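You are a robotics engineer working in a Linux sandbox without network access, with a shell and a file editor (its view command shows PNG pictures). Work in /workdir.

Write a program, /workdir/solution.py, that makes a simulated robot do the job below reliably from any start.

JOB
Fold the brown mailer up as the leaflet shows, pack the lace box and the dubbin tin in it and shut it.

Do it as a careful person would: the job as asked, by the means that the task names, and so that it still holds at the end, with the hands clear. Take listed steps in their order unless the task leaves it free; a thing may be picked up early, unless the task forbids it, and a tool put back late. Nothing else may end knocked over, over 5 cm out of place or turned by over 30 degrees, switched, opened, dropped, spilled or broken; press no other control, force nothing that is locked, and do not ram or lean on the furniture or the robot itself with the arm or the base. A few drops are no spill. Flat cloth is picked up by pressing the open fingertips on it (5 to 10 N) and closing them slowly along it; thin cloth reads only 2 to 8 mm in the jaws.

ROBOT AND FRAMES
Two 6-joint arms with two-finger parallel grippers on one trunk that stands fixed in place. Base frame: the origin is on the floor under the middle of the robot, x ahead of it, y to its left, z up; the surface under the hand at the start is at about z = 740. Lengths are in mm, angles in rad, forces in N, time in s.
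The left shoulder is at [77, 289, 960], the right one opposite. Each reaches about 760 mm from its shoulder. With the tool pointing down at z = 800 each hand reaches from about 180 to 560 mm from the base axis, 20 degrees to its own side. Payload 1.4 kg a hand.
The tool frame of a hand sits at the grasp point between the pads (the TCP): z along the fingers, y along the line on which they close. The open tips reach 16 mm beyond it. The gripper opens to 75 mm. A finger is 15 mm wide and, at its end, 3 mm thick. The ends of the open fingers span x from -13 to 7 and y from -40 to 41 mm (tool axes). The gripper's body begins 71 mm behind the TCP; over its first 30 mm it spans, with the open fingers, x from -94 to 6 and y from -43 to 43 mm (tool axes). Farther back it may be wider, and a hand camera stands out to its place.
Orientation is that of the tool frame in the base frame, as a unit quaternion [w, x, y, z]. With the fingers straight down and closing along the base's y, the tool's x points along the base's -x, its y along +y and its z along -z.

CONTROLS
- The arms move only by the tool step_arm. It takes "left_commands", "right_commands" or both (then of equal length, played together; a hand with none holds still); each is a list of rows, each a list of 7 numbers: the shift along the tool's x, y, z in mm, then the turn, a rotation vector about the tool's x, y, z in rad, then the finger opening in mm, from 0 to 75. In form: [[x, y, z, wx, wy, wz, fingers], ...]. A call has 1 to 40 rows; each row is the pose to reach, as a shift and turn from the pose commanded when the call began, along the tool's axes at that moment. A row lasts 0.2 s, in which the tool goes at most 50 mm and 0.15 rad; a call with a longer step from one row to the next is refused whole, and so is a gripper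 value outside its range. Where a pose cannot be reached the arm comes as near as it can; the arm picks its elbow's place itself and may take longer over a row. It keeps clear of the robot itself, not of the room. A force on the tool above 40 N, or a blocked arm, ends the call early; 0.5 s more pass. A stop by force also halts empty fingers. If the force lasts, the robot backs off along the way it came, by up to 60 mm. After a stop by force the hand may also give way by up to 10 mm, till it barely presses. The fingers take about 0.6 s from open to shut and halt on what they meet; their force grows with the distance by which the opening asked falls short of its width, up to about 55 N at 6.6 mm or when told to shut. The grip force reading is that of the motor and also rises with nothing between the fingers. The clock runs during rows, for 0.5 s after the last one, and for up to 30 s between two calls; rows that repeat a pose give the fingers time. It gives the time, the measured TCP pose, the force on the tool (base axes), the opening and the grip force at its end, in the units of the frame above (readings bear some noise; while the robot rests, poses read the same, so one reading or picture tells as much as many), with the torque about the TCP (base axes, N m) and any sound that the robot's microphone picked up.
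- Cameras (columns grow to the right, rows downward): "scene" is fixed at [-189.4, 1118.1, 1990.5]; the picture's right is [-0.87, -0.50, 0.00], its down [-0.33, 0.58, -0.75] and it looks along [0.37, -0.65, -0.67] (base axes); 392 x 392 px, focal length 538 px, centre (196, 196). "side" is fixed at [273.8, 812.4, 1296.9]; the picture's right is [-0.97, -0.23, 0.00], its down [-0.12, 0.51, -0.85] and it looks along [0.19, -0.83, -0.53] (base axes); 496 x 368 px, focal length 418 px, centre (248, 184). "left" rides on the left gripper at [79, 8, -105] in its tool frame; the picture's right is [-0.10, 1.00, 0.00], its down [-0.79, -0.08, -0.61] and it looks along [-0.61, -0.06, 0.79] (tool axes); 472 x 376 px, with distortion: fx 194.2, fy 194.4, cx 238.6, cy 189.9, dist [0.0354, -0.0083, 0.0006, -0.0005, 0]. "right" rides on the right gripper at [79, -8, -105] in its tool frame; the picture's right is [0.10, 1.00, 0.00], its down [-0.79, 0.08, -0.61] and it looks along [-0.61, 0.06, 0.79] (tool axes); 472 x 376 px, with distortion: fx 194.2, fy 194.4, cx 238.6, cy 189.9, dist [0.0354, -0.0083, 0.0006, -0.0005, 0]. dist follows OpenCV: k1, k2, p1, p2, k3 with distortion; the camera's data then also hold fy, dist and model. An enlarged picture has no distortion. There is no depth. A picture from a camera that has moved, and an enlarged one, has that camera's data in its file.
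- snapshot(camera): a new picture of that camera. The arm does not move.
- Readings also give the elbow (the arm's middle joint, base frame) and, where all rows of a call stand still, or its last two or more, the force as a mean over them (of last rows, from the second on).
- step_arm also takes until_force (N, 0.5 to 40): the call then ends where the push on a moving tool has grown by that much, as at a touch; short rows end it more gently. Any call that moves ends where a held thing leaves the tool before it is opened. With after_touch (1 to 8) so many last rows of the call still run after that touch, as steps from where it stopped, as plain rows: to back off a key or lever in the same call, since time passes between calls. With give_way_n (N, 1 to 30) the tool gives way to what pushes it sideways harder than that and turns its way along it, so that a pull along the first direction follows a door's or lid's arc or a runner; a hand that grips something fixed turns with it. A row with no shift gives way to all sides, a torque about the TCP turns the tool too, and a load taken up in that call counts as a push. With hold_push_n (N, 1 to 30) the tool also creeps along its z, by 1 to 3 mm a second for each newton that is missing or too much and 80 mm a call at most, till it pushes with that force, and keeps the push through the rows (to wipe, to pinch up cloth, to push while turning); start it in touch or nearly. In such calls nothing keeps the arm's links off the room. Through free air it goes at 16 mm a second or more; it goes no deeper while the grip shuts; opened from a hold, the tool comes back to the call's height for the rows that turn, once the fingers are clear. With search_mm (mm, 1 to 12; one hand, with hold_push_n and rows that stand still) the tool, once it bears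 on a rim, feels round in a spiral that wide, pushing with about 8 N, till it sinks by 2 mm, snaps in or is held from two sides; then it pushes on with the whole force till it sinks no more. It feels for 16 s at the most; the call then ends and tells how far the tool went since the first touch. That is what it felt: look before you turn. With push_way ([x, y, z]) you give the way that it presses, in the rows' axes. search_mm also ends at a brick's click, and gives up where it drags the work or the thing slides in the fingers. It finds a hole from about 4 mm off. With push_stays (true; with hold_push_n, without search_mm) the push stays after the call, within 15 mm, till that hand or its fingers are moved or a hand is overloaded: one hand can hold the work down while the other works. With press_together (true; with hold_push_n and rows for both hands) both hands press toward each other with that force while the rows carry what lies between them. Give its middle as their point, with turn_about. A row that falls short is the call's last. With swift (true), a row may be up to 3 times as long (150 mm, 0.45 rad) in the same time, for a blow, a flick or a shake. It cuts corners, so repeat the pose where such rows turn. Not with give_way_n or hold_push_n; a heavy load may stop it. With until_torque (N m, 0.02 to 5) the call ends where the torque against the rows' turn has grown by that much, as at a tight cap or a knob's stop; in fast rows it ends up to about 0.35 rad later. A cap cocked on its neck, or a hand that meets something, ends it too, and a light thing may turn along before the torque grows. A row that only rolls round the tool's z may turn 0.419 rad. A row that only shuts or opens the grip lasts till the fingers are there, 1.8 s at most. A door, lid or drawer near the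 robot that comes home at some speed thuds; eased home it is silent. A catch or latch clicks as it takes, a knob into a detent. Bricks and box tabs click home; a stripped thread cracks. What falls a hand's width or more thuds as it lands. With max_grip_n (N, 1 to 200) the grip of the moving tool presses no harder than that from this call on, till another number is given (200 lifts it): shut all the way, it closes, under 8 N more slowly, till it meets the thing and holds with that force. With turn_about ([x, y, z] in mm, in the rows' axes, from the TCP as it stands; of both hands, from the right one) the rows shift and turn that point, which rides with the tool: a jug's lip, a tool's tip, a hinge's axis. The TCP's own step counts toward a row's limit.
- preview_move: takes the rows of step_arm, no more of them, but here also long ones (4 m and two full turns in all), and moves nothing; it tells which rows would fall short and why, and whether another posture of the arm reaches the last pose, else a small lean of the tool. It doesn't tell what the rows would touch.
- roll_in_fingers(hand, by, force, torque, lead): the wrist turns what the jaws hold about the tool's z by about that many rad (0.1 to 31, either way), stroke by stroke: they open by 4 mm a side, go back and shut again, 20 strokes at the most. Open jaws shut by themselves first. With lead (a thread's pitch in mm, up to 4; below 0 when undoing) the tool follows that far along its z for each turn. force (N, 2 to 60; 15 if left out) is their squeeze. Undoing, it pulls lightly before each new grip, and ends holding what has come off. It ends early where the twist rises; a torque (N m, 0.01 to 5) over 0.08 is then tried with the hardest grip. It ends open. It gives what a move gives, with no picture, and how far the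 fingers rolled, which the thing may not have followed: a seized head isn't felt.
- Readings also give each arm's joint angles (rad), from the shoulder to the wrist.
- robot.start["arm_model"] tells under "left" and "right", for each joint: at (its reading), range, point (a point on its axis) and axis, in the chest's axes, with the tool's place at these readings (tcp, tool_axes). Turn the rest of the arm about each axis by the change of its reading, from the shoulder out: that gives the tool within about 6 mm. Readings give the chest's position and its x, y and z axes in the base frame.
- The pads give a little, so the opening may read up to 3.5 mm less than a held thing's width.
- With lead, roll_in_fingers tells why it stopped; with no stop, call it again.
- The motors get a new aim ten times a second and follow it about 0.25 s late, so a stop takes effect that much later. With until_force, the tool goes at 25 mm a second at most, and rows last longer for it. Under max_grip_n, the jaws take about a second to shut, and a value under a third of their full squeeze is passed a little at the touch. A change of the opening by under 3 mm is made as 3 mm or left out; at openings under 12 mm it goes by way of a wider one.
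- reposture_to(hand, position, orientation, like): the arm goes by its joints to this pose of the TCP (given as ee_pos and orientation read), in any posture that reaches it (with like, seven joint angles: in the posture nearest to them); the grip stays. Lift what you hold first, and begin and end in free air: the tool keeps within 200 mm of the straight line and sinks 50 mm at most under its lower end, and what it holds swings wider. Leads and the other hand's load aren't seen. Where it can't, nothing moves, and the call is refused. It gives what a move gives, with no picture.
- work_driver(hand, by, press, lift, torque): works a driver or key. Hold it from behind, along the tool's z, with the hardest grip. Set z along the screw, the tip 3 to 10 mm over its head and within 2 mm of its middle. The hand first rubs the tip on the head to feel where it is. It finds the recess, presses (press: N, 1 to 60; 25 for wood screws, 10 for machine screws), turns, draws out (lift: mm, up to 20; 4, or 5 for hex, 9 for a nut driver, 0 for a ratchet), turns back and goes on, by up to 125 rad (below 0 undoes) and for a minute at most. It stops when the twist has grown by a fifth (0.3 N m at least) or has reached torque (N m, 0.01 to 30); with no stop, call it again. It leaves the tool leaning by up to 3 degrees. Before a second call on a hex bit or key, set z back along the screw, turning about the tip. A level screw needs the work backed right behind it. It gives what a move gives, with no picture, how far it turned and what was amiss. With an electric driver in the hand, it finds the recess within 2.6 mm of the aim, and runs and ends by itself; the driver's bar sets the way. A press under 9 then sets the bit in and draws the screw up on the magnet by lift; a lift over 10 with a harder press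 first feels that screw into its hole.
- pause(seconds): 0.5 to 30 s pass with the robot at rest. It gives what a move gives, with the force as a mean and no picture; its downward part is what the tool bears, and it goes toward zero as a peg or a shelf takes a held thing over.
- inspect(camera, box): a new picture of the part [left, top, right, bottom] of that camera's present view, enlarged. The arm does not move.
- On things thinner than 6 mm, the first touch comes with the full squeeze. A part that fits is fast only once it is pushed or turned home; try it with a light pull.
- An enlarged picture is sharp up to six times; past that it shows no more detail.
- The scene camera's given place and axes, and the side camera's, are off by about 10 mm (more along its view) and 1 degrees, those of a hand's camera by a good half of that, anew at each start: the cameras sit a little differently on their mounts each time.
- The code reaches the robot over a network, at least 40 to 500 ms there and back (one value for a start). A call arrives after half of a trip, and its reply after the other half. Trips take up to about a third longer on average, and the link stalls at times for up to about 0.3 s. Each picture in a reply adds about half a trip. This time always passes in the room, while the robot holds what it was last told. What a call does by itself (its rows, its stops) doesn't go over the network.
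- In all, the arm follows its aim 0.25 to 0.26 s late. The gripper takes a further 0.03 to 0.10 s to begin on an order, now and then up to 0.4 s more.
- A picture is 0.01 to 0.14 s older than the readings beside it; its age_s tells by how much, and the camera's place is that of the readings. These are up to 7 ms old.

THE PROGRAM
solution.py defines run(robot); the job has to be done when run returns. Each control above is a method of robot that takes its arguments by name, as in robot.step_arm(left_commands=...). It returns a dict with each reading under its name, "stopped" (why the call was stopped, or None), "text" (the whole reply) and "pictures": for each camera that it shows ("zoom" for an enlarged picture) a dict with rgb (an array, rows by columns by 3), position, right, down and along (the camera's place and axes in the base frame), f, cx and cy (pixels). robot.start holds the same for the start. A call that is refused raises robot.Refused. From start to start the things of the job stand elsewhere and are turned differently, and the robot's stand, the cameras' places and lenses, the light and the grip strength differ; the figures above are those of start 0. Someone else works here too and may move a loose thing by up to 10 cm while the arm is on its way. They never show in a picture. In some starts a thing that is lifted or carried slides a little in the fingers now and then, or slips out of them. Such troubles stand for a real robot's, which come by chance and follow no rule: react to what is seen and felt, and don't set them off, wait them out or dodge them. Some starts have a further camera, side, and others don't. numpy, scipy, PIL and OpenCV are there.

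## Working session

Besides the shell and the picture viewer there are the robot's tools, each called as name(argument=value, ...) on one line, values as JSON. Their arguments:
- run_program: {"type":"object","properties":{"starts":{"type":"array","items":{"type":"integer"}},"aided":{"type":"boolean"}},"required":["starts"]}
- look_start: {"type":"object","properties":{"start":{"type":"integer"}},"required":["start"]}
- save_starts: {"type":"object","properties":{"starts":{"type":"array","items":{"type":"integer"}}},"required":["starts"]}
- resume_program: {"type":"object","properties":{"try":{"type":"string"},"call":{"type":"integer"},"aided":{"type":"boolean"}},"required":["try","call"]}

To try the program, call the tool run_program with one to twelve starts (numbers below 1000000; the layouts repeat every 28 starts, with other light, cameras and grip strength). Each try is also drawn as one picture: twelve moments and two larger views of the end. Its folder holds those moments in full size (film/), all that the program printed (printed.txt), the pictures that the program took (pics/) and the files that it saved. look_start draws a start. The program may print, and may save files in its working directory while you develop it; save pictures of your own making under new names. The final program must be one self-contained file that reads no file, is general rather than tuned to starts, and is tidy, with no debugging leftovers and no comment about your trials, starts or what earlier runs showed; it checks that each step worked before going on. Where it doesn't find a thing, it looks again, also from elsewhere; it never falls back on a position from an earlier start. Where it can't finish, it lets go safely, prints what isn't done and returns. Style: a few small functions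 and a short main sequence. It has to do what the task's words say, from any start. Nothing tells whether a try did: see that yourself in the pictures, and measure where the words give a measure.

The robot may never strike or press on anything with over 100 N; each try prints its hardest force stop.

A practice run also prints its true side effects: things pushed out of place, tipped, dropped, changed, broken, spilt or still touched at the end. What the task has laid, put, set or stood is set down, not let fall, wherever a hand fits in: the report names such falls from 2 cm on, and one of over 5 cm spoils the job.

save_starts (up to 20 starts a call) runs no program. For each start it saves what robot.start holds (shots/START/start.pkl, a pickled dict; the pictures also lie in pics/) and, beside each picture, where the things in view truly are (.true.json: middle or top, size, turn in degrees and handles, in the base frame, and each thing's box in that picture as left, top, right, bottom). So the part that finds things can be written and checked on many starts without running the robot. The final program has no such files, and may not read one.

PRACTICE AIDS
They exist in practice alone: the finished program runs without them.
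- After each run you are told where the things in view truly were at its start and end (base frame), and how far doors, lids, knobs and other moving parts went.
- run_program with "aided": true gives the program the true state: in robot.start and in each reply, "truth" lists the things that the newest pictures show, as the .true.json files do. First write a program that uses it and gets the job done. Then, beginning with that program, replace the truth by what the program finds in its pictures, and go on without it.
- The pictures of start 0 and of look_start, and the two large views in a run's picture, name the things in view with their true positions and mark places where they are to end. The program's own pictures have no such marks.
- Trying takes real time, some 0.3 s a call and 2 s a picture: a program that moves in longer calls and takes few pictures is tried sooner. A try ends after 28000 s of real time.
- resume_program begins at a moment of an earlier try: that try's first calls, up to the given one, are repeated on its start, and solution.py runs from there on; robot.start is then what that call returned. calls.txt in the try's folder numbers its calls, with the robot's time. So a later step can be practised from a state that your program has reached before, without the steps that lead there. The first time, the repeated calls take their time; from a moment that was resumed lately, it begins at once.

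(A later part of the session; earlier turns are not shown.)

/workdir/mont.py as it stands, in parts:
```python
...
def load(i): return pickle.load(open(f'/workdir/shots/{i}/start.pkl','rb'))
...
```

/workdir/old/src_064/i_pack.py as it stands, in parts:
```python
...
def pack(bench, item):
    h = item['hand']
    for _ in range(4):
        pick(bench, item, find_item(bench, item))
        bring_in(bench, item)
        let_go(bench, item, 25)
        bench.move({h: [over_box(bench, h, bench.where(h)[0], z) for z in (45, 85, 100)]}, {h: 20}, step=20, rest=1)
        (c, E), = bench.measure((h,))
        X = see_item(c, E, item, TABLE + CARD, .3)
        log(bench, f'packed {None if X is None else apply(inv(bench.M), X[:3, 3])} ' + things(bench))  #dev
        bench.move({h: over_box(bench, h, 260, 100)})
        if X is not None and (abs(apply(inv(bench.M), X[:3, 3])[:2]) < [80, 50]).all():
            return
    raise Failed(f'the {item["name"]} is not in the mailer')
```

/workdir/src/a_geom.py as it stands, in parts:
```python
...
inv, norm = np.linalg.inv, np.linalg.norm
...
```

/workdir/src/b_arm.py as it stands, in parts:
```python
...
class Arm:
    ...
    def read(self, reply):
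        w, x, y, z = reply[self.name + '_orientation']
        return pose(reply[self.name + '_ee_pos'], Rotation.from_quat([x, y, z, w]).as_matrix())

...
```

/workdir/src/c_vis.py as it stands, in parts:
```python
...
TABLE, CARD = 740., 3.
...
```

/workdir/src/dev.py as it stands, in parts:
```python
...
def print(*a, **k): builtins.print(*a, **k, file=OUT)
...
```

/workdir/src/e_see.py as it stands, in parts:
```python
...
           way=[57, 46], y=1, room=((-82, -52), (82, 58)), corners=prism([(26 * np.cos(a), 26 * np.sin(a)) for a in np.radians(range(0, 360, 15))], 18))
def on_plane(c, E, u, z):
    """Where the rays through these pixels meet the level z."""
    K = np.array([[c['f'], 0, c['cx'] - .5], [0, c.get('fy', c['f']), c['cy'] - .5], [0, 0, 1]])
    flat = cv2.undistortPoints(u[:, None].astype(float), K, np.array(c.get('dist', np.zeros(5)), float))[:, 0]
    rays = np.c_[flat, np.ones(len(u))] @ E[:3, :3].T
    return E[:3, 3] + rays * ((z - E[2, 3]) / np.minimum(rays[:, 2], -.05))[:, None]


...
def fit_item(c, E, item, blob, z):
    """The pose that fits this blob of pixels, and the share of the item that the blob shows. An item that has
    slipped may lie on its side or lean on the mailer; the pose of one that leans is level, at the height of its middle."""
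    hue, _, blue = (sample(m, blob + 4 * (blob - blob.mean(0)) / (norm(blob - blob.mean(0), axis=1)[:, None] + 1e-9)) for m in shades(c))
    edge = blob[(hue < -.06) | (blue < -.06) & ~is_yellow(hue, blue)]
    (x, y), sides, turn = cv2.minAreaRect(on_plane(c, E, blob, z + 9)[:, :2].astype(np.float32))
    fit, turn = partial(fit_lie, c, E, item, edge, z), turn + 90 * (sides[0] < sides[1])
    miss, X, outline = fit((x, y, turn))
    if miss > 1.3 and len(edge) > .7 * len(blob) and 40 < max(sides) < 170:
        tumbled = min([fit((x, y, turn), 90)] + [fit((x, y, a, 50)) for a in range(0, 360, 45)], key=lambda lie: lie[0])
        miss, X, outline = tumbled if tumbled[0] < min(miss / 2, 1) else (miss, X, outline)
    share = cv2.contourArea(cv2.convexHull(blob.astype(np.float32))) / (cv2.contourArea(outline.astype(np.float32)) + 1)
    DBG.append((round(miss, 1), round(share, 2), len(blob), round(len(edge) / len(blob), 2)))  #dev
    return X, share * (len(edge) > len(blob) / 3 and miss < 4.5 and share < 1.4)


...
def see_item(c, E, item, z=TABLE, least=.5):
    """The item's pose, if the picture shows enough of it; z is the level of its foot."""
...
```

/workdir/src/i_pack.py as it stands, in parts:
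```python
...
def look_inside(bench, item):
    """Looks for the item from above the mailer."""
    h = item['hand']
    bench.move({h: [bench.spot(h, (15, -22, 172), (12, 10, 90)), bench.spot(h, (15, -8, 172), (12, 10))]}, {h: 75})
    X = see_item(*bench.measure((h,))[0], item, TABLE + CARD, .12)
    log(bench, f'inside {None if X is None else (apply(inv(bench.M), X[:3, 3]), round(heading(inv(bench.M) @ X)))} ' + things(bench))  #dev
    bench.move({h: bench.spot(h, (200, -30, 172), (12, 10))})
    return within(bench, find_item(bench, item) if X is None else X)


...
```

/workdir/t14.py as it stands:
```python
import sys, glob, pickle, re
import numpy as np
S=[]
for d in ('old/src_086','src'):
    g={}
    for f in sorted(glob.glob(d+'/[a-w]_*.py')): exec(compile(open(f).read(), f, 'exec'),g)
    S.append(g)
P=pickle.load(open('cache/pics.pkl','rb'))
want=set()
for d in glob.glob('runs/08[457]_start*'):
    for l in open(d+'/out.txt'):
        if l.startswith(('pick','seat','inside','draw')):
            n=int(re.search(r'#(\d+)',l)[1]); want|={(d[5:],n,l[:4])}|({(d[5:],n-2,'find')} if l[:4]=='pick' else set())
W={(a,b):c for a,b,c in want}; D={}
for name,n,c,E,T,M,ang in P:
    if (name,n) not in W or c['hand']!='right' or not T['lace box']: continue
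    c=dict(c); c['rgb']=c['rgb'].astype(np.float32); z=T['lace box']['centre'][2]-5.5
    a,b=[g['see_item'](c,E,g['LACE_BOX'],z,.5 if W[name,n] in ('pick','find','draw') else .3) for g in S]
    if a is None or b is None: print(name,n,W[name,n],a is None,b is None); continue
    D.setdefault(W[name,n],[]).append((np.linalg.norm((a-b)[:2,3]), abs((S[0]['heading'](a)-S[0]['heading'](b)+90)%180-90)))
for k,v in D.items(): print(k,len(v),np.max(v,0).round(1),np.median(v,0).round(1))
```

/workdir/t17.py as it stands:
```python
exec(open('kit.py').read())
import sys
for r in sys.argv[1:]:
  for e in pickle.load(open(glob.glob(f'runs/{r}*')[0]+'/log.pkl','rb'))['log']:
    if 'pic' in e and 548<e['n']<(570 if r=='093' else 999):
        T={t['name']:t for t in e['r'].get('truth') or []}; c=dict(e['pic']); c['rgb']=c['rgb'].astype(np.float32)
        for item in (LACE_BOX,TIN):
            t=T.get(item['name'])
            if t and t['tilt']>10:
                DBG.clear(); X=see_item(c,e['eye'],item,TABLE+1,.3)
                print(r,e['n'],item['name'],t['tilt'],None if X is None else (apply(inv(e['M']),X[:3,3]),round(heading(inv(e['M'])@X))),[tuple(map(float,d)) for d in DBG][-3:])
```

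```bash
cd /workdir; python3 - <<'E'
def sub(f,a,b):
    s=open(f).read(); assert s.count(a)==1,(f,a,s.count(a)); open(f,'w').write(s.replace(a,b))
sub('src/e_see.py','''    if miss > 1.3 and len(edge) > .7 * len(blob) and 40 < max(sides) < 170:
        tumbled = min([fit((x, y, turn), 90)] + [fit((x, y, a, 50)) for a in range(0, 360, 45)], key=lambda lie: lie[0])
        miss, X, outline = tumbled if tumbled[0] < min(miss / 2, 1) else (miss, X, outline)
''','''    if item is LACE_BOX and miss > 1.3 and len(edge) > max(.7 * len(blob), 120):
        raised = on_plane(c, E, blob, z + 45)[:, :2].mean(0)
        tumbled = min([fit((x, y, turn), 90)] + [fit((*raised, a, 50)) for a in range(0, 360, 45)], key=lambda lie: lie[0])
        miss, X, outline = tumbled if tumbled[0] < miss / 2.5 else (miss, X, outline)
''')
sub('src/e_see.py','An item that has\n    slipped','A lace box that has\n    slipped')
sub('src/i_pack.py',"TABLE + CARD, .12)","TABLE + CARD, .3)")
E
python3 t17.py 093 094 | cut -c1-120; cat > t13.py <<'E'
import sys, glob, pickle, time
for f in sorted(glob.glob('src/[a-w]_*.py')): exec(compile(open(f).read(), f, 'exec'))
P=pickle.load(open('cache/pics.pkl','rb'))
for item in [(LACE_BOX,TIN)[int(sys.argv[1])]]:
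  errs=[];bad=[];up=[];tm=[]
  for name,n,c,E,T,M,ang in P:
    if n<40: continue
    c=dict(c); c['rgb']=c['rgb'].astype(np.float32); t=T[item['name']]
    z=TABLE if not t else t['centre'][2]-8.5; t0=time.process_time()
    X=see_item(c,E,item,z,.5); tm.append(time.process_time()-t0)
    if X is None: continue
    e=norm(X[:2,3]-t['centre'][:2]) if t else 999
    if X[2,3]>z+1: up.append((name,n,round(X[2,3]-z),t['tilt']))
    if e>70: bad.append((name,n,X[:2,3].round().tolist()))
    else: errs.append(e)
  print(item['name'],len(errs),np.percentile(errs,[50,90]).round(1),len(bad),bad[:14],'up',up,max(tm))
E
(python3 t13.py 0 > /tmp/a.txt &  python3 t13.py 1 > /tmp/b.txt; wait); cat /tmp/a.txt /tmp/b.txt; python3 t14.py
```

```text
093 556 lace box 51 (array([129.7, -17.7,  35.7]), 2) [(0.7, 0.96, 211.0, 0.99)]
093 559 lace box 51 (array([233.4,  -7.7,  -2. ]), 112) [(2.3, 0.4, 85.0, 0.99)]
093 560 lace box 51 (array([133.1, -19.9,  38.1]), 5) [(0.7, 0.99, 212.0, 1.0)]
093 562 lace box 51 (array([138.9, -21.8,  39. ]), 9) [(0.8, 0.99, 211.0, 1.0)]
093 564 lace box 51 (array([117.6,  -6.3,  -2. ]), 164) [(1.0, 0.75, 216.0, 0.65)]
093 566 lace box 51 (array([128.7, -18.1,  34.3]), 1) [(0.7, 1.01, 425.0, 1.0)]
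093 568 lace box 51 (array([135.2, -19.8,  34.3]), 2) [(0.8, 1.01, 206.0, 1.0)]
094 555 lace box 56 (array([ 72. , -18. ,  37.3]), 178) [(0.8, 0.98, 237.0, 0.98)]
094 558 lace box 56 (array([ 71.2, -23.4,  37.3]), 180) [(0.4, 0.99, 208.0, 1.0)]
094 559 lace box 56 (array([40.7, 24.5, -2. ]), 61) [(3.6, 0.48, 108.0, 1.0)]
094 611 dubbin tin 180 (array([-44.1, -13.4,  -2. ]), 90) [(1.7, 0.87, 122.0, 0.89), (167.4, 15555.17, 1647.0, 0.29)]
094 614 dubbin tin 180 None [(6.7, 3.37, 143.0, 0.33), (0.7, 0.11, 51.0, 0.45), (165.7, 18751.62, 1650.0, 0.37)]
094 616 dubbin tin 180 None [(2.3, 0.1, 66.0, 0.77), (2.8, 0.11, 96.0, 0.35), (145.9, 218.74, 2484.0, 0.27)]
094 618 dubbin tin 180 None [(5.8, 0.55, 145.0, 0.34), (21.7, 1.43, 325.0, 0.46), (210.4, 28324.24, 1874.0, 0.17)]
094 620 dubbin tin 180 (array([-40.1, -19.3,  -2. ]), 90) [(1.2, 0.83, 86.0, 0.85), (85.7, 277.14, 1481.0, 0.3)]
094 622 dubbin tin 180 None [(0.5, 0.12, 50.0, 0.54), (2.7, 0.34, 73.0, 0.74), (124.7, 322.45, 1722.0, 0.35)]
lace box 268 [15.4 32.8] 1 [('087_start174', 402, [375.0, -376.0])] up [] 0.26263421099999995
dubbin tin 160 [16.8 29.1] 13 [('087_start170', 76, [231.0, -134.0]), ('087_start170', 87, [232.0, -132.0]), ('087_start170', 262, [232.0, -124.0]), ('087_start170', 284, [228.0, -118.0]), ('087_start170', 453, [230.0, -118.0]), ('087_start170', 481, [230.0, -116.0]), ('087_start170', 541, [783.0, 144.0]), ('087_start172', 382, [612.0, -367.0]), ('087_start207', 97, [528.0, -126.0]), ('087_start207', 108, [274.0, 212.0]), ('087_start207', 189, [397.0, 403.0]), ('087_start212', 304, [585.0, 362.0]), ('087_start221', 110, [238.0, 202.0])] up [] 0.17311488600000047
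draw 8 [0.4 0.3] [0.2 0.1]
find 27 [0.9 1.2] [0.3 0.2]
pick 29 [0.5 0.3] [0.2 0.1]
seat 8 [0.5 0.8] [0.4 0.7]
insi 8 [1.8 0.8] [1.3 0.2]
```

```bash
cd /workdir && cat src/e_see.py && cat src/i_pack.py
```

```text
# ---------------------------------------------------------------- seeing the part-folded mailer

def counterclockwise(polygon):
    P = np.array(polygon, float)
    return P if cv2.contourArea(P.astype(np.float32), True) > 0 else P[::-1]


RIMS = {name: rim(counterclockwise(panel[3])) for name, panel in PANELS.items()}
CORNERS = {name: np.array([(x, y, z) for x, y in panel[3] for z in (0, -CARD)]) for name, panel in PANELS.items()}


def cardness(c):
    """1 for the pixels that show card, -1 for the table and the light background, 0 for the rest, such as the hands."""
    if 'card' not in c:
        hue, red, _ = shades(c)
        c['card'] = (hue > .02).astype(np.float32) - ((hue < -.05) | (hue < .012) & (red > 95))
    return c['card']


def covered(c, X, angles):
    """The pixels that the mailer would cover, X being its frame as seen from the camera."""
    mask = np.zeros(c['rgb'].shape[:2], np.uint8)
    for name in PANELS:
        P = apply(X @ folded(name, angles), np.vstack([CORNERS[name], RIMS[name][0][::6]]))
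        P = P[P[:, 2] > 15]
        if len(P) > 2:
            cv2.fillConvexPoly(mask, cv2.convexHull((pixels(c, P) * 8).astype(np.int32)), 1, shift=3)
    return mask


def silhouette(c, X, angles, reach, near):
    """For each panel, the rim points that stand against the table, and where the picture shows them."""
    mask, out = covered(c, X, angles), {}
    tint = cv2.GaussianBlur(c['rgb'][..., 0].astype(np.float32) - c['rgb'][..., 1], (0, 0), .7)
    for name, (P, N) in RIMS.items():
        Y, along = X @ folded(name, angles), np.cross([0, 0, 1], N)
        u, n, _, _ = across(c, Y, P, along, N, reach)
        P = P - np.outer(((pixels(c, apply(Y, P - [0, 0, CARD])) - u) * n).sum(1) > 0, [0, 0, CARD])
        u, n, s, lines = across(c, Y, P, along, N, reach)
        card, t = sample(cardness(c), lines), sample(tint, lines)
        offset, height = peak(np.where((card[:, 4:-12] > .5) & (card[:, 13:-3] < -.5), t[:, 7:-9] - t[:, 9:-7], 0), s)
        ok = (height > 4) & (apply(Y, P)[:, 2] > 40) & (norm(apply(Y, P), axis=1) < near) & (sample(mask.astype(np.float32), u + 2.5 * n) < .5)
        if ok.any():
            out[name] = P[ok], (u + n * offset[:, None])[ok], n[ok]
    return out


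def likeness(views, M, angles):
    """Card that the model covers, less twice the background that it covers; also the background's share."""
    seen = np.concatenate([cardness(c)[covered(c, inv(E) @ M, angles) > 0] for c, E in views])
    card, ground = (seen > 0).sum(), (seen < 0).sum()
    return card - 2 * ground, (ground + 1) / (card + ground + 1)


def best_angle(views, M, angles, name, span):
    """The angle within the span of its supposed one at which this panel best matches the views."""
    guess = angles.get(name, 0)
    return max(guess + np.linspace(-span, span, 21), key=lambda a: likeness(views, M, {**angles, name: a})[0] - abs(a - guess))


def relocate(views, M, angles):
    """The place around M at which the mailer best matches the views."""
    x, moves = np.array([*M[:2, 3], heading(M)]), np.vstack([np.zeros(3), np.diag([1, 1, .4]), -np.diag([1, 1, .4])])
    for step in np.repeat([40, 20, 10, 5], 4):
        x = max(x + step * moves, key=lambda x: likeness(views, on_table(x), angles)[0])
    return on_table(x)


def fit_mailer(views, M, angles, doubt, near=600):
    """Refines the mailer's place and the crease angles named in doubt (name: degrees) from views (picture, camera)."""
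    angles, names = dict(angles), list(doubt)
    for name in [name for name in names if doubt[name] > 10] * 2:
        angles[name] = best_angle(views, M, angles, name, 2 * doubt[name])
    x0 = np.r_[M[:2, 3], heading(M), [angles.get(name, 0) for name in names]]
    x, spread = x0, np.r_[10, 10, 5, [doubt[name] for name in names]]

    def misses(x, edges, scale):
        now = {**angles, **dict(zip(names, x[3:]))}
        off = [edge_misses(c, inv(E) @ on_table(x) @ folded(name, now), e) for (c, E), own in zip(views, edges) for name, e in own.items()]
        return np.concatenate([(x - x0) / spread] + [np.sign(r) * scale * np.sqrt(np.log1p((r / scale) ** 2)) for r in off])

    for reach in (16, 10, 6, 4, 3):
        edges = [silhouette(c, inv(E) @ on_table(x), {**angles, **dict(zip(names, x[3:]))}, reach, near) for c, E in views]
        fit = least_squares(misses, x, args=(edges, max(1, reach / 4)), bounds=(x0 - 3 * spread, x0 + 3 * spread), ftol=1e-3)
        x = fit.x
    return on_table(x), {**angles, **dict(zip(names, x[3:]))}


CELL = 4.
GRID = np.stack(np.meshgrid(np.arange(80., 880, CELL), np.arange(-660., 760, CELL), indexing='ij'), -1)


def from_above(c, E, image, z=TABLE):
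    """An image of this picture laid out on the grid of the table; zero where it doesn't show."""
    P = apply(inv(E), np.dstack([GRID, np.full(GRID.shape[:2], z)]))
    return np.nan_to_num(sample(image.astype(np.float32), pixels(c, P))) * (P[..., 2] > 40)


def search_blank(views, turns=range(-180, 180, 4)):
    """The place at which the flat blank's shape best matches the views, and the share of it that agrees."""
    seen = np.clip(sum(from_above(c, E, 1. * (shades(c)[0] > .02) - (shades(c)[0] < -.05)) for c, E in views), -1, 1)
    seen, best = cv2.copyMakeBorder(seen.astype(np.float32), 82, 82, 82, 82, cv2.BORDER_CONSTANT), (0, None)
    for turn in turns:
        shape = np.zeros((165, 165), np.uint8)
        cv2.fillPoly(shape, [np.int32((OUTLINE @ rz(turn)[:2, :2].T / CELL + 82)[:, ::-1] * 8)], 1, shift=3)
        shape = 2. * shape - cv2.dilate(shape, np.ones((13, 13)))
        score = cv2.matchTemplate(seen, shape.astype(np.float32), cv2.TM_CCORR) / abs(shape).sum()
        if score.max() > best[0]:
            best = score.max(), on_table([*GRID.reshape(-1, 2)[score.argmax()], turn])
    return best[1], best[0]


def free_stretch(views):
    """The x of the table's near edge and of the white leaflet's foot."""
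    teal = sum(from_above(c, E, shades(c)[0] < -.06) for c, E in views)
    white = sum(from_above(c, E, (c['rgb'].min(2) > 125) & (abs(shades(c)[2]) < .03)) for c, E in views)
    middle = abs(GRID[..., 1]) < 300
    leaflet = ((white > teal + .5) & middle & (GRID[..., 0] > 520)).sum(1) > 6
    return GRID[((teal > .5) & middle).sum(1) > 25, 0, 0].min(initial=300), GRID[leaflet, 0, 0].min(initial=800)


# ---------------------------------------------------------------- seeing the things to pack

def prism(outline, height):
    return np.array([(x, y, z) for x, y in outline for z in (0, height)], float)


def is_yellow(hue, blue):
    return blue + .7 * np.maximum(hue, 0) < -.16


def is_blue(hue, blue):
    return (blue > .03) & (hue < .02)


def is_grey(hue, blue):
    """The tin's bare underside."""
    return cv2.morphologyEx(np.uint8(abs(hue + .015) < .04), cv2.MORPH_OPEN, np.ones((5, 5)))


LACE_BOX = dict(name='lace box', hand='right', width=40, squeeze=10, turns=(0, 180), tints=[is_yellow], waits=(360, -455),
                way=[30], y=-4, room=((-29, -52), (82, 58)), corners=prism([(x, y) for x in (-47.5, 47.5) for y in (-20, 20)], 17))
TIN = dict(name='dubbin tin', hand='left', width=52, squeeze=18, turns=range(0, 360, 30), tints=[is_blue, is_grey], waits=(380, 455),
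           way=[57, 46], y=1, room=((-82, -52), (82, 58)), corners=prism([(26 * np.cos(a), 26 * np.sin(a)) for a in np.radians(range(0, 360, 15))], 18))


def on_plane(c, E, u, z):
    """Where the rays through these pixels meet the level z."""
    K = np.array([[c['f'], 0, c['cx'] - .5], [0, c.get('fy', c['f']), c['cy'] - .5], [0, 0, 1]])
    flat = cv2.undistortPoints(u[:, None].astype(float), K, np.array(c.get('dist', np.zeros(5)), float))[:, 0]
    rays = np.c_[flat, np.ones(len(u))] @ E[:3, :3].T
    return E[:3, 3] + rays * ((z - E[2, 3]) / np.minimum(rays[:, 2], -.05))[:, None]


def fit_lie(c, E, item, edge, z, first, roll=0):
    """Fits the item's outline to edge pixels, from a first guess (x, y, turn and, if it leans, slope).
    Gives how far the outline misses them, the item's pose and the outline."""
    def corners(x):
        P = (item['corners'] - item['corners'].mean(0)) @ (rz(x[2]) @ ry(sum(x[3:])) @ rx(roll)).T
        return P + (*x[:2], z - P[:, 2].min())

    def outline(x):
        u = pixels(c, apply(inv(E), corners(x)))
        return u[cv2.convexHull(u.astype(np.float32), returnPoints=False)[:, 0]]

    def misses(x):
        a = outline(x)
        d = np.roll(a, -1, 0) - a
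        out = np.c_[d[:, 1], -d[:, 0]] / (norm(d, axis=1)[:, None] + 1e-9)
        return np.r_[((edge[:, None] - a) * out).sum(2).max(1) + .5, (x - first) / 30]

    fit = least_squares(misses, first, loss='cauchy', max_nfev=30)
    up = abs(ry(sum(fit.x[3:]))[2, 0]) * item['corners'][:, 0].max()
    return abs(fit.fun).mean(), pose((*fit.x[:2], z + up), rz(0 if item is TIN else fit.x[2])), outline(fit.x)


def fit_item(c, E, item, blob, z):
    """The pose that fits this blob of pixels, and the share of the item that the blob shows. A lace box that has
    slipped may lie on its side or lean on the mailer; the pose of one that leans is level, at the height of its middle."""
    hue, _, blue = (sample(m, blob + 4 * (blob - blob.mean(0)) / (norm(blob - blob.mean(0), axis=1)[:, None] + 1e-9)) for m in shades(c))
    edge = blob[(hue < -.06) | (blue < -.06) & ~is_yellow(hue, blue)]
    (x, y), sides, turn = cv2.minAreaRect(on_plane(c, E, blob, z + 9)[:, :2].astype(np.float32))
    fit, turn = partial(fit_lie, c, E, item, edge, z), turn + 90 * (sides[0] < sides[1])
    miss, X, outline = fit((x, y, turn))
    if item is LACE_BOX and miss > 1.3 and len(edge) > max(.7 * len(blob), 120):
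        raised = on_plane(c, E, blob, z + 45)[:, :2].mean(0)
        tumbled = min([fit((x, y, turn), 90)] + [fit((*raised, a, 50)) for a in range(0, 360, 45)], key=lambda lie: lie[0])
        miss, X, outline = tumbled if tumbled[0] < miss / 2.5 else (miss, X, outline)
    share = cv2.contourArea(cv2.convexHull(blob.astype(np.float32))) / (cv2.contourArea(outline.astype(np.float32)) + 1)
    DBG.append((round(miss, 1), round(share, 2), len(blob), round(len(edge) / len(blob), 2)))  #dev
    return X, share * (len(edge) > len(blob) / 3 and miss < 4.5 and share < 1.4)


DBG = []  #dev
def see_item(c, E, item, z=TABLE, least=.5):
    """The item's pose, if the picture shows enough of it; z is the level of its foot."""
    hue, _, blue = shades(c)
    for tint, enough in zip(item['tints'], (least, .7)):
        mask = cv2.morphologyEx(cv2.medianBlur(np.uint8(tint(hue, blue)), 3), cv2.MORPH_CLOSE, np.ones((5, 5)))
        blobs = sorted(cv2.findContours(mask, cv2.RETR_EXTERNAL, cv2.CHAIN_APPROX_NONE)[0], key=len)
        fits = [fit_item(c, E, item, blob[:, 0] * 1., z) for blob in blobs[-6:] if len(blob) > 30]
        fits = [(X, share) for X, share in fits if share > enough and 100 < X[0, 3] < 800 and abs(X[1, 3]) < 740]
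        if fits:
            return max(fits, key=lambda fit: fit[1])[0]
# ---------------------------------------------------------------- packing

SEARCH = [((360, -60, 200), 0, 15, 0), ((280, -50, 210), 0, 0, -50), ((440, -50, 250), 0, 15, 50), ((150, -70, 220), 0, 0, 0), ((360, -50, 210), 0, 0, 0)]


def find_item(bench, item):
    """Looks for the item from one place after another."""
    h = item['hand']
    for view in SEARCH:
        bench.travel({h: on_table([400, 0, -90]) @ hand(h, *view)}, {h: 75})
        c = bench.look(h)
        X = see_item(c, bench.eye(c), item)
        if X is not None:
            return X
    raise Failed(f'the {item["name"]} is not to be seen')


def grasp_pose(bench, item, X):
    """The easiest grasp of the item, if there is one. In and beside the folded mailer the camera is on the outside."""
    def ease(T):
        return min(arm.ease(T), arm.ease(above(T, 60)), .4) - .03 * abs(arm.solve(T)[0][5])

    arm, out = bench.arms[item['hand']], abs(apply(inv(bench.M), X[:3, 3])[0])
    grasps = [X @ pose((0, 0, 4), rz(turn) @ DOWN) for turn in item['turns']]
    if bench.angles and out < 190:
        return max(grasps, key=lambda T: T[1, 0] * arm.s) @ pose(R=ry(-35 * (out > 90)))
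    T = max(grasps, key=ease)
    return T if ease(T) > .06 else None


def draw_in(bench, item, X):
    """Slides an item that lies too near or too far for a grasp; the fingertip presses behind its middle, lest it tip over."""
    def at(p, up, force=(0, 0, 0)):
        x, y = p - (60, 300 * SIDE[h])
        tip = np.interp(np.hypot(x, y), (170, 330, 480, 620), (-18, 0, 18, 42))
        return bench.arms[h].pressing(on_table([*p, np.degrees(np.arctan2(y, x)) - 90]) @ hand(h, (0, 0, 14 + up), 0, tip, 20), np.array(force))

    h = item['hand']
    bench.travel({h: at(X[:2, 3], 60)}, {h: 75})
    closer = see_item(*bench.views((h,))[0], item)
    middle = (X if closer is None else closer)[:2, 3]
    way = (item['waits'] - middle) / norm(item['waits'] - middle)
    log(bench, f'draw {X[:2, 3]} {middle} {closer is None} ' + things(bench))  #dev
    drag(bench, h, at, middle - 14 * way, middle + 126 * way, 6)


def holds(bench, item):
    return 12 < bench.gap(item['hand']) < item['width'] + 7


def take(bench, item, T, gap):
    """Comes down over the item and closes on it; tells whether it is held."""
    h = item['hand']
    if bench.lead(h, [(above(T, up), gap) for up in (25, 0)], 2):
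        bench.move({}, {h: 0}, rest=7, max_grip_n=item['squeeze'])
        return holds(bench, item)


def let_go(bench, item, height):
    h = item['hand']
    bench.move({}, {h: item['width'] + 14}, rest=3, max_grip_n=200)
    T = bench.arms[h].target()
    bench.move({h: [above(T, 10), above(T, TABLE + height - T[2, 3])]}, step=20)


def pick(bench, item, X):
    """Takes the item off the table, looking again from just above it."""
    h = item['hand']
    for _ in tries(8, f'the {item["name"]} could not be picked up'):
        T = grasp_pose(bench, item, X)
        if T is None:
            draw_in(bench, item, X)
            X = find_item(bench, item)
            continue
        bench.travel({h: above(T, 70)}, {h: 75})
        X = see_item(*bench.views((h,))[0], item)
        note(bench, f'pick {T[:2, 3]} {None if X is None else (X[:2, 3], round(heading(X)))} ' + things(bench))  #dev
        X = find_item(bench, item) if X is None else X
        T = grasp_pose(bench, item, X)
        if T is not None and norm((T - bench.at(h))[:2, 3]) < 22 and abs(heading(inv(T) @ bench.at(h))) < 35:
            if take(bench, item, T, 75):
                return bench.move({h: above(bench.arms[h].target(), 13)}, step=7)
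            let_go(bench, item, 75)


def clear_away(bench, item):
    """Sets the item down to one side, unless it is there already; gives its pose there."""
    h = item['hand']
    for _ in tries(5, f'the {item["name"]} could not be moved out of the way'):
        X = find_item(bench, item)
        if abs(X[1, 3]) > 420:
            return X
        pick(bench, item, X)
        R = bench.arms[h].target()[:3, :3]
        T = pose((*item['waits'], TABLE + 4), rz(45 * SIDE[h]) @ R if R[2, 2] > -.9 else DOWN)
        if not bench.move({h: bench.arms[h].glide(above(T, 13))}, step=20) and holds(bench, item):
            bench.move({h: above(T, -1)}, step=5, rest=1)
        let_go(bench, item, 65)


def over_box(bench, item, x, z):
    """A place on the item's way into the mailer; it passes in front of the lid's wing."""
    return bench.spot(item['hand'], (x, np.interp(z, (35, 85), (item['y'], -19)), z), (0, 0, 90))


def carry_over(bench, item):
    """Carries the held item over the side wall; gives how far off the middle of the pads it sits, or None if it is lost."""
    h = item['hand']
    way = bench.arms[h].glide(over_box(bench, item, 260, 13)) + [over_box(bench, item, 215, 85)]
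    if bench.move({h: way}, step=20, rest=1) or not holds(bench, item):
        return None
    if not bench.locate():
        bench.locate()
    X = see_item(*bench.seen[h == 'right'], item, bench.at(h)[2, 3] - 4, .3)
    seat = 0 if X is None else np.clip(apply(inv(bench.at(h)), X[:3, 3])[0], -30, 30)
    log(bench, f'seat {seat} {X is None} ' + things(bench), h)  #dev
    if bench.move({h: over_box(bench, item, item['way'][0] - seat, 85)}, rest=1) or not holds(bench, item):
        return None
    bench.measure((h,))
    bench.lead(h, [(over_box(bench, item, item['way'][0] - seat, z), 0) for z in (70, 32)], 2, 8)
    return seat


def set_in(bench, item, seat):
    """Lowers the held item to the mailer's floor, at its place there."""
    h = item['hand']
    bench.lead(h, [(over_box(bench, item, x - seat, 11), 0) for x in item['way']], 1.5, 8)
    bench.move({h: above(bench.arms[h].target(), -8)}, step=4, rest=1)


def within(bench, X):
    """This pose of an item in the mailer's frame, if it lies in the mailer."""
    return inv(bench.M) @ X if X is not None and (abs(apply(inv(bench.M), X[:3, 3])[:2]) < [88, 55]).all() else None


def look_inside(bench, item):
    """Looks for the item from above the mailer."""
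    h = item['hand']
    bench.move({h: [bench.spot(h, (15, -22, 172), (12, 10, 90)), bench.spot(h, (15, -8, 172), (12, 10))]}, {h: 75})
    X = see_item(*bench.measure((h,))[0], item, TABLE + CARD, .3)
    log(bench, f'inside {None if X is None else (apply(inv(bench.M), X[:3, 3]), round(heading(inv(bench.M) @ X)))} ' + things(bench))  #dev
    bench.move({h: bench.spot(h, (200, -30, 172), (12, 10))})
    return within(bench, find_item(bench, item) if X is None else X)


def pack(bench, item):
    """Sets the item in the mailer; one that ends where the wings or the tuck must come down is set anew."""
    h, inside = item['hand'], None
    for _ in tries(6, f'the {item["name"]} is not at its place in the mailer'):
        if inside is None:
            pick(bench, item, clear_away(bench, item))
            seat = carry_over(bench, item)
        else:
            T = grasp_pose(bench, item, bench.M @ inside)
            bench.move({h: [bench.spot(h, (x, -25, 150), (12, 10, 90)) for x in (200, 40)] + [above(T, 120), above(T, 70)]}, {h: item['width'] + 14})
            seat = 0 if take(bench, item, T, item['width'] + 14) else None
        if seat is not None:
            set_in(bench, item, seat)
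        let_go(bench, item, 148)
        inside = look_inside(bench, item)
        bench.survey()
        square_up(bench)
        if inside is not None:
            corners, (low, high) = apply(inside, item['corners'])[:, :2], item['room']
            if (corners > low).all() and (corners < high).all():
                return
```

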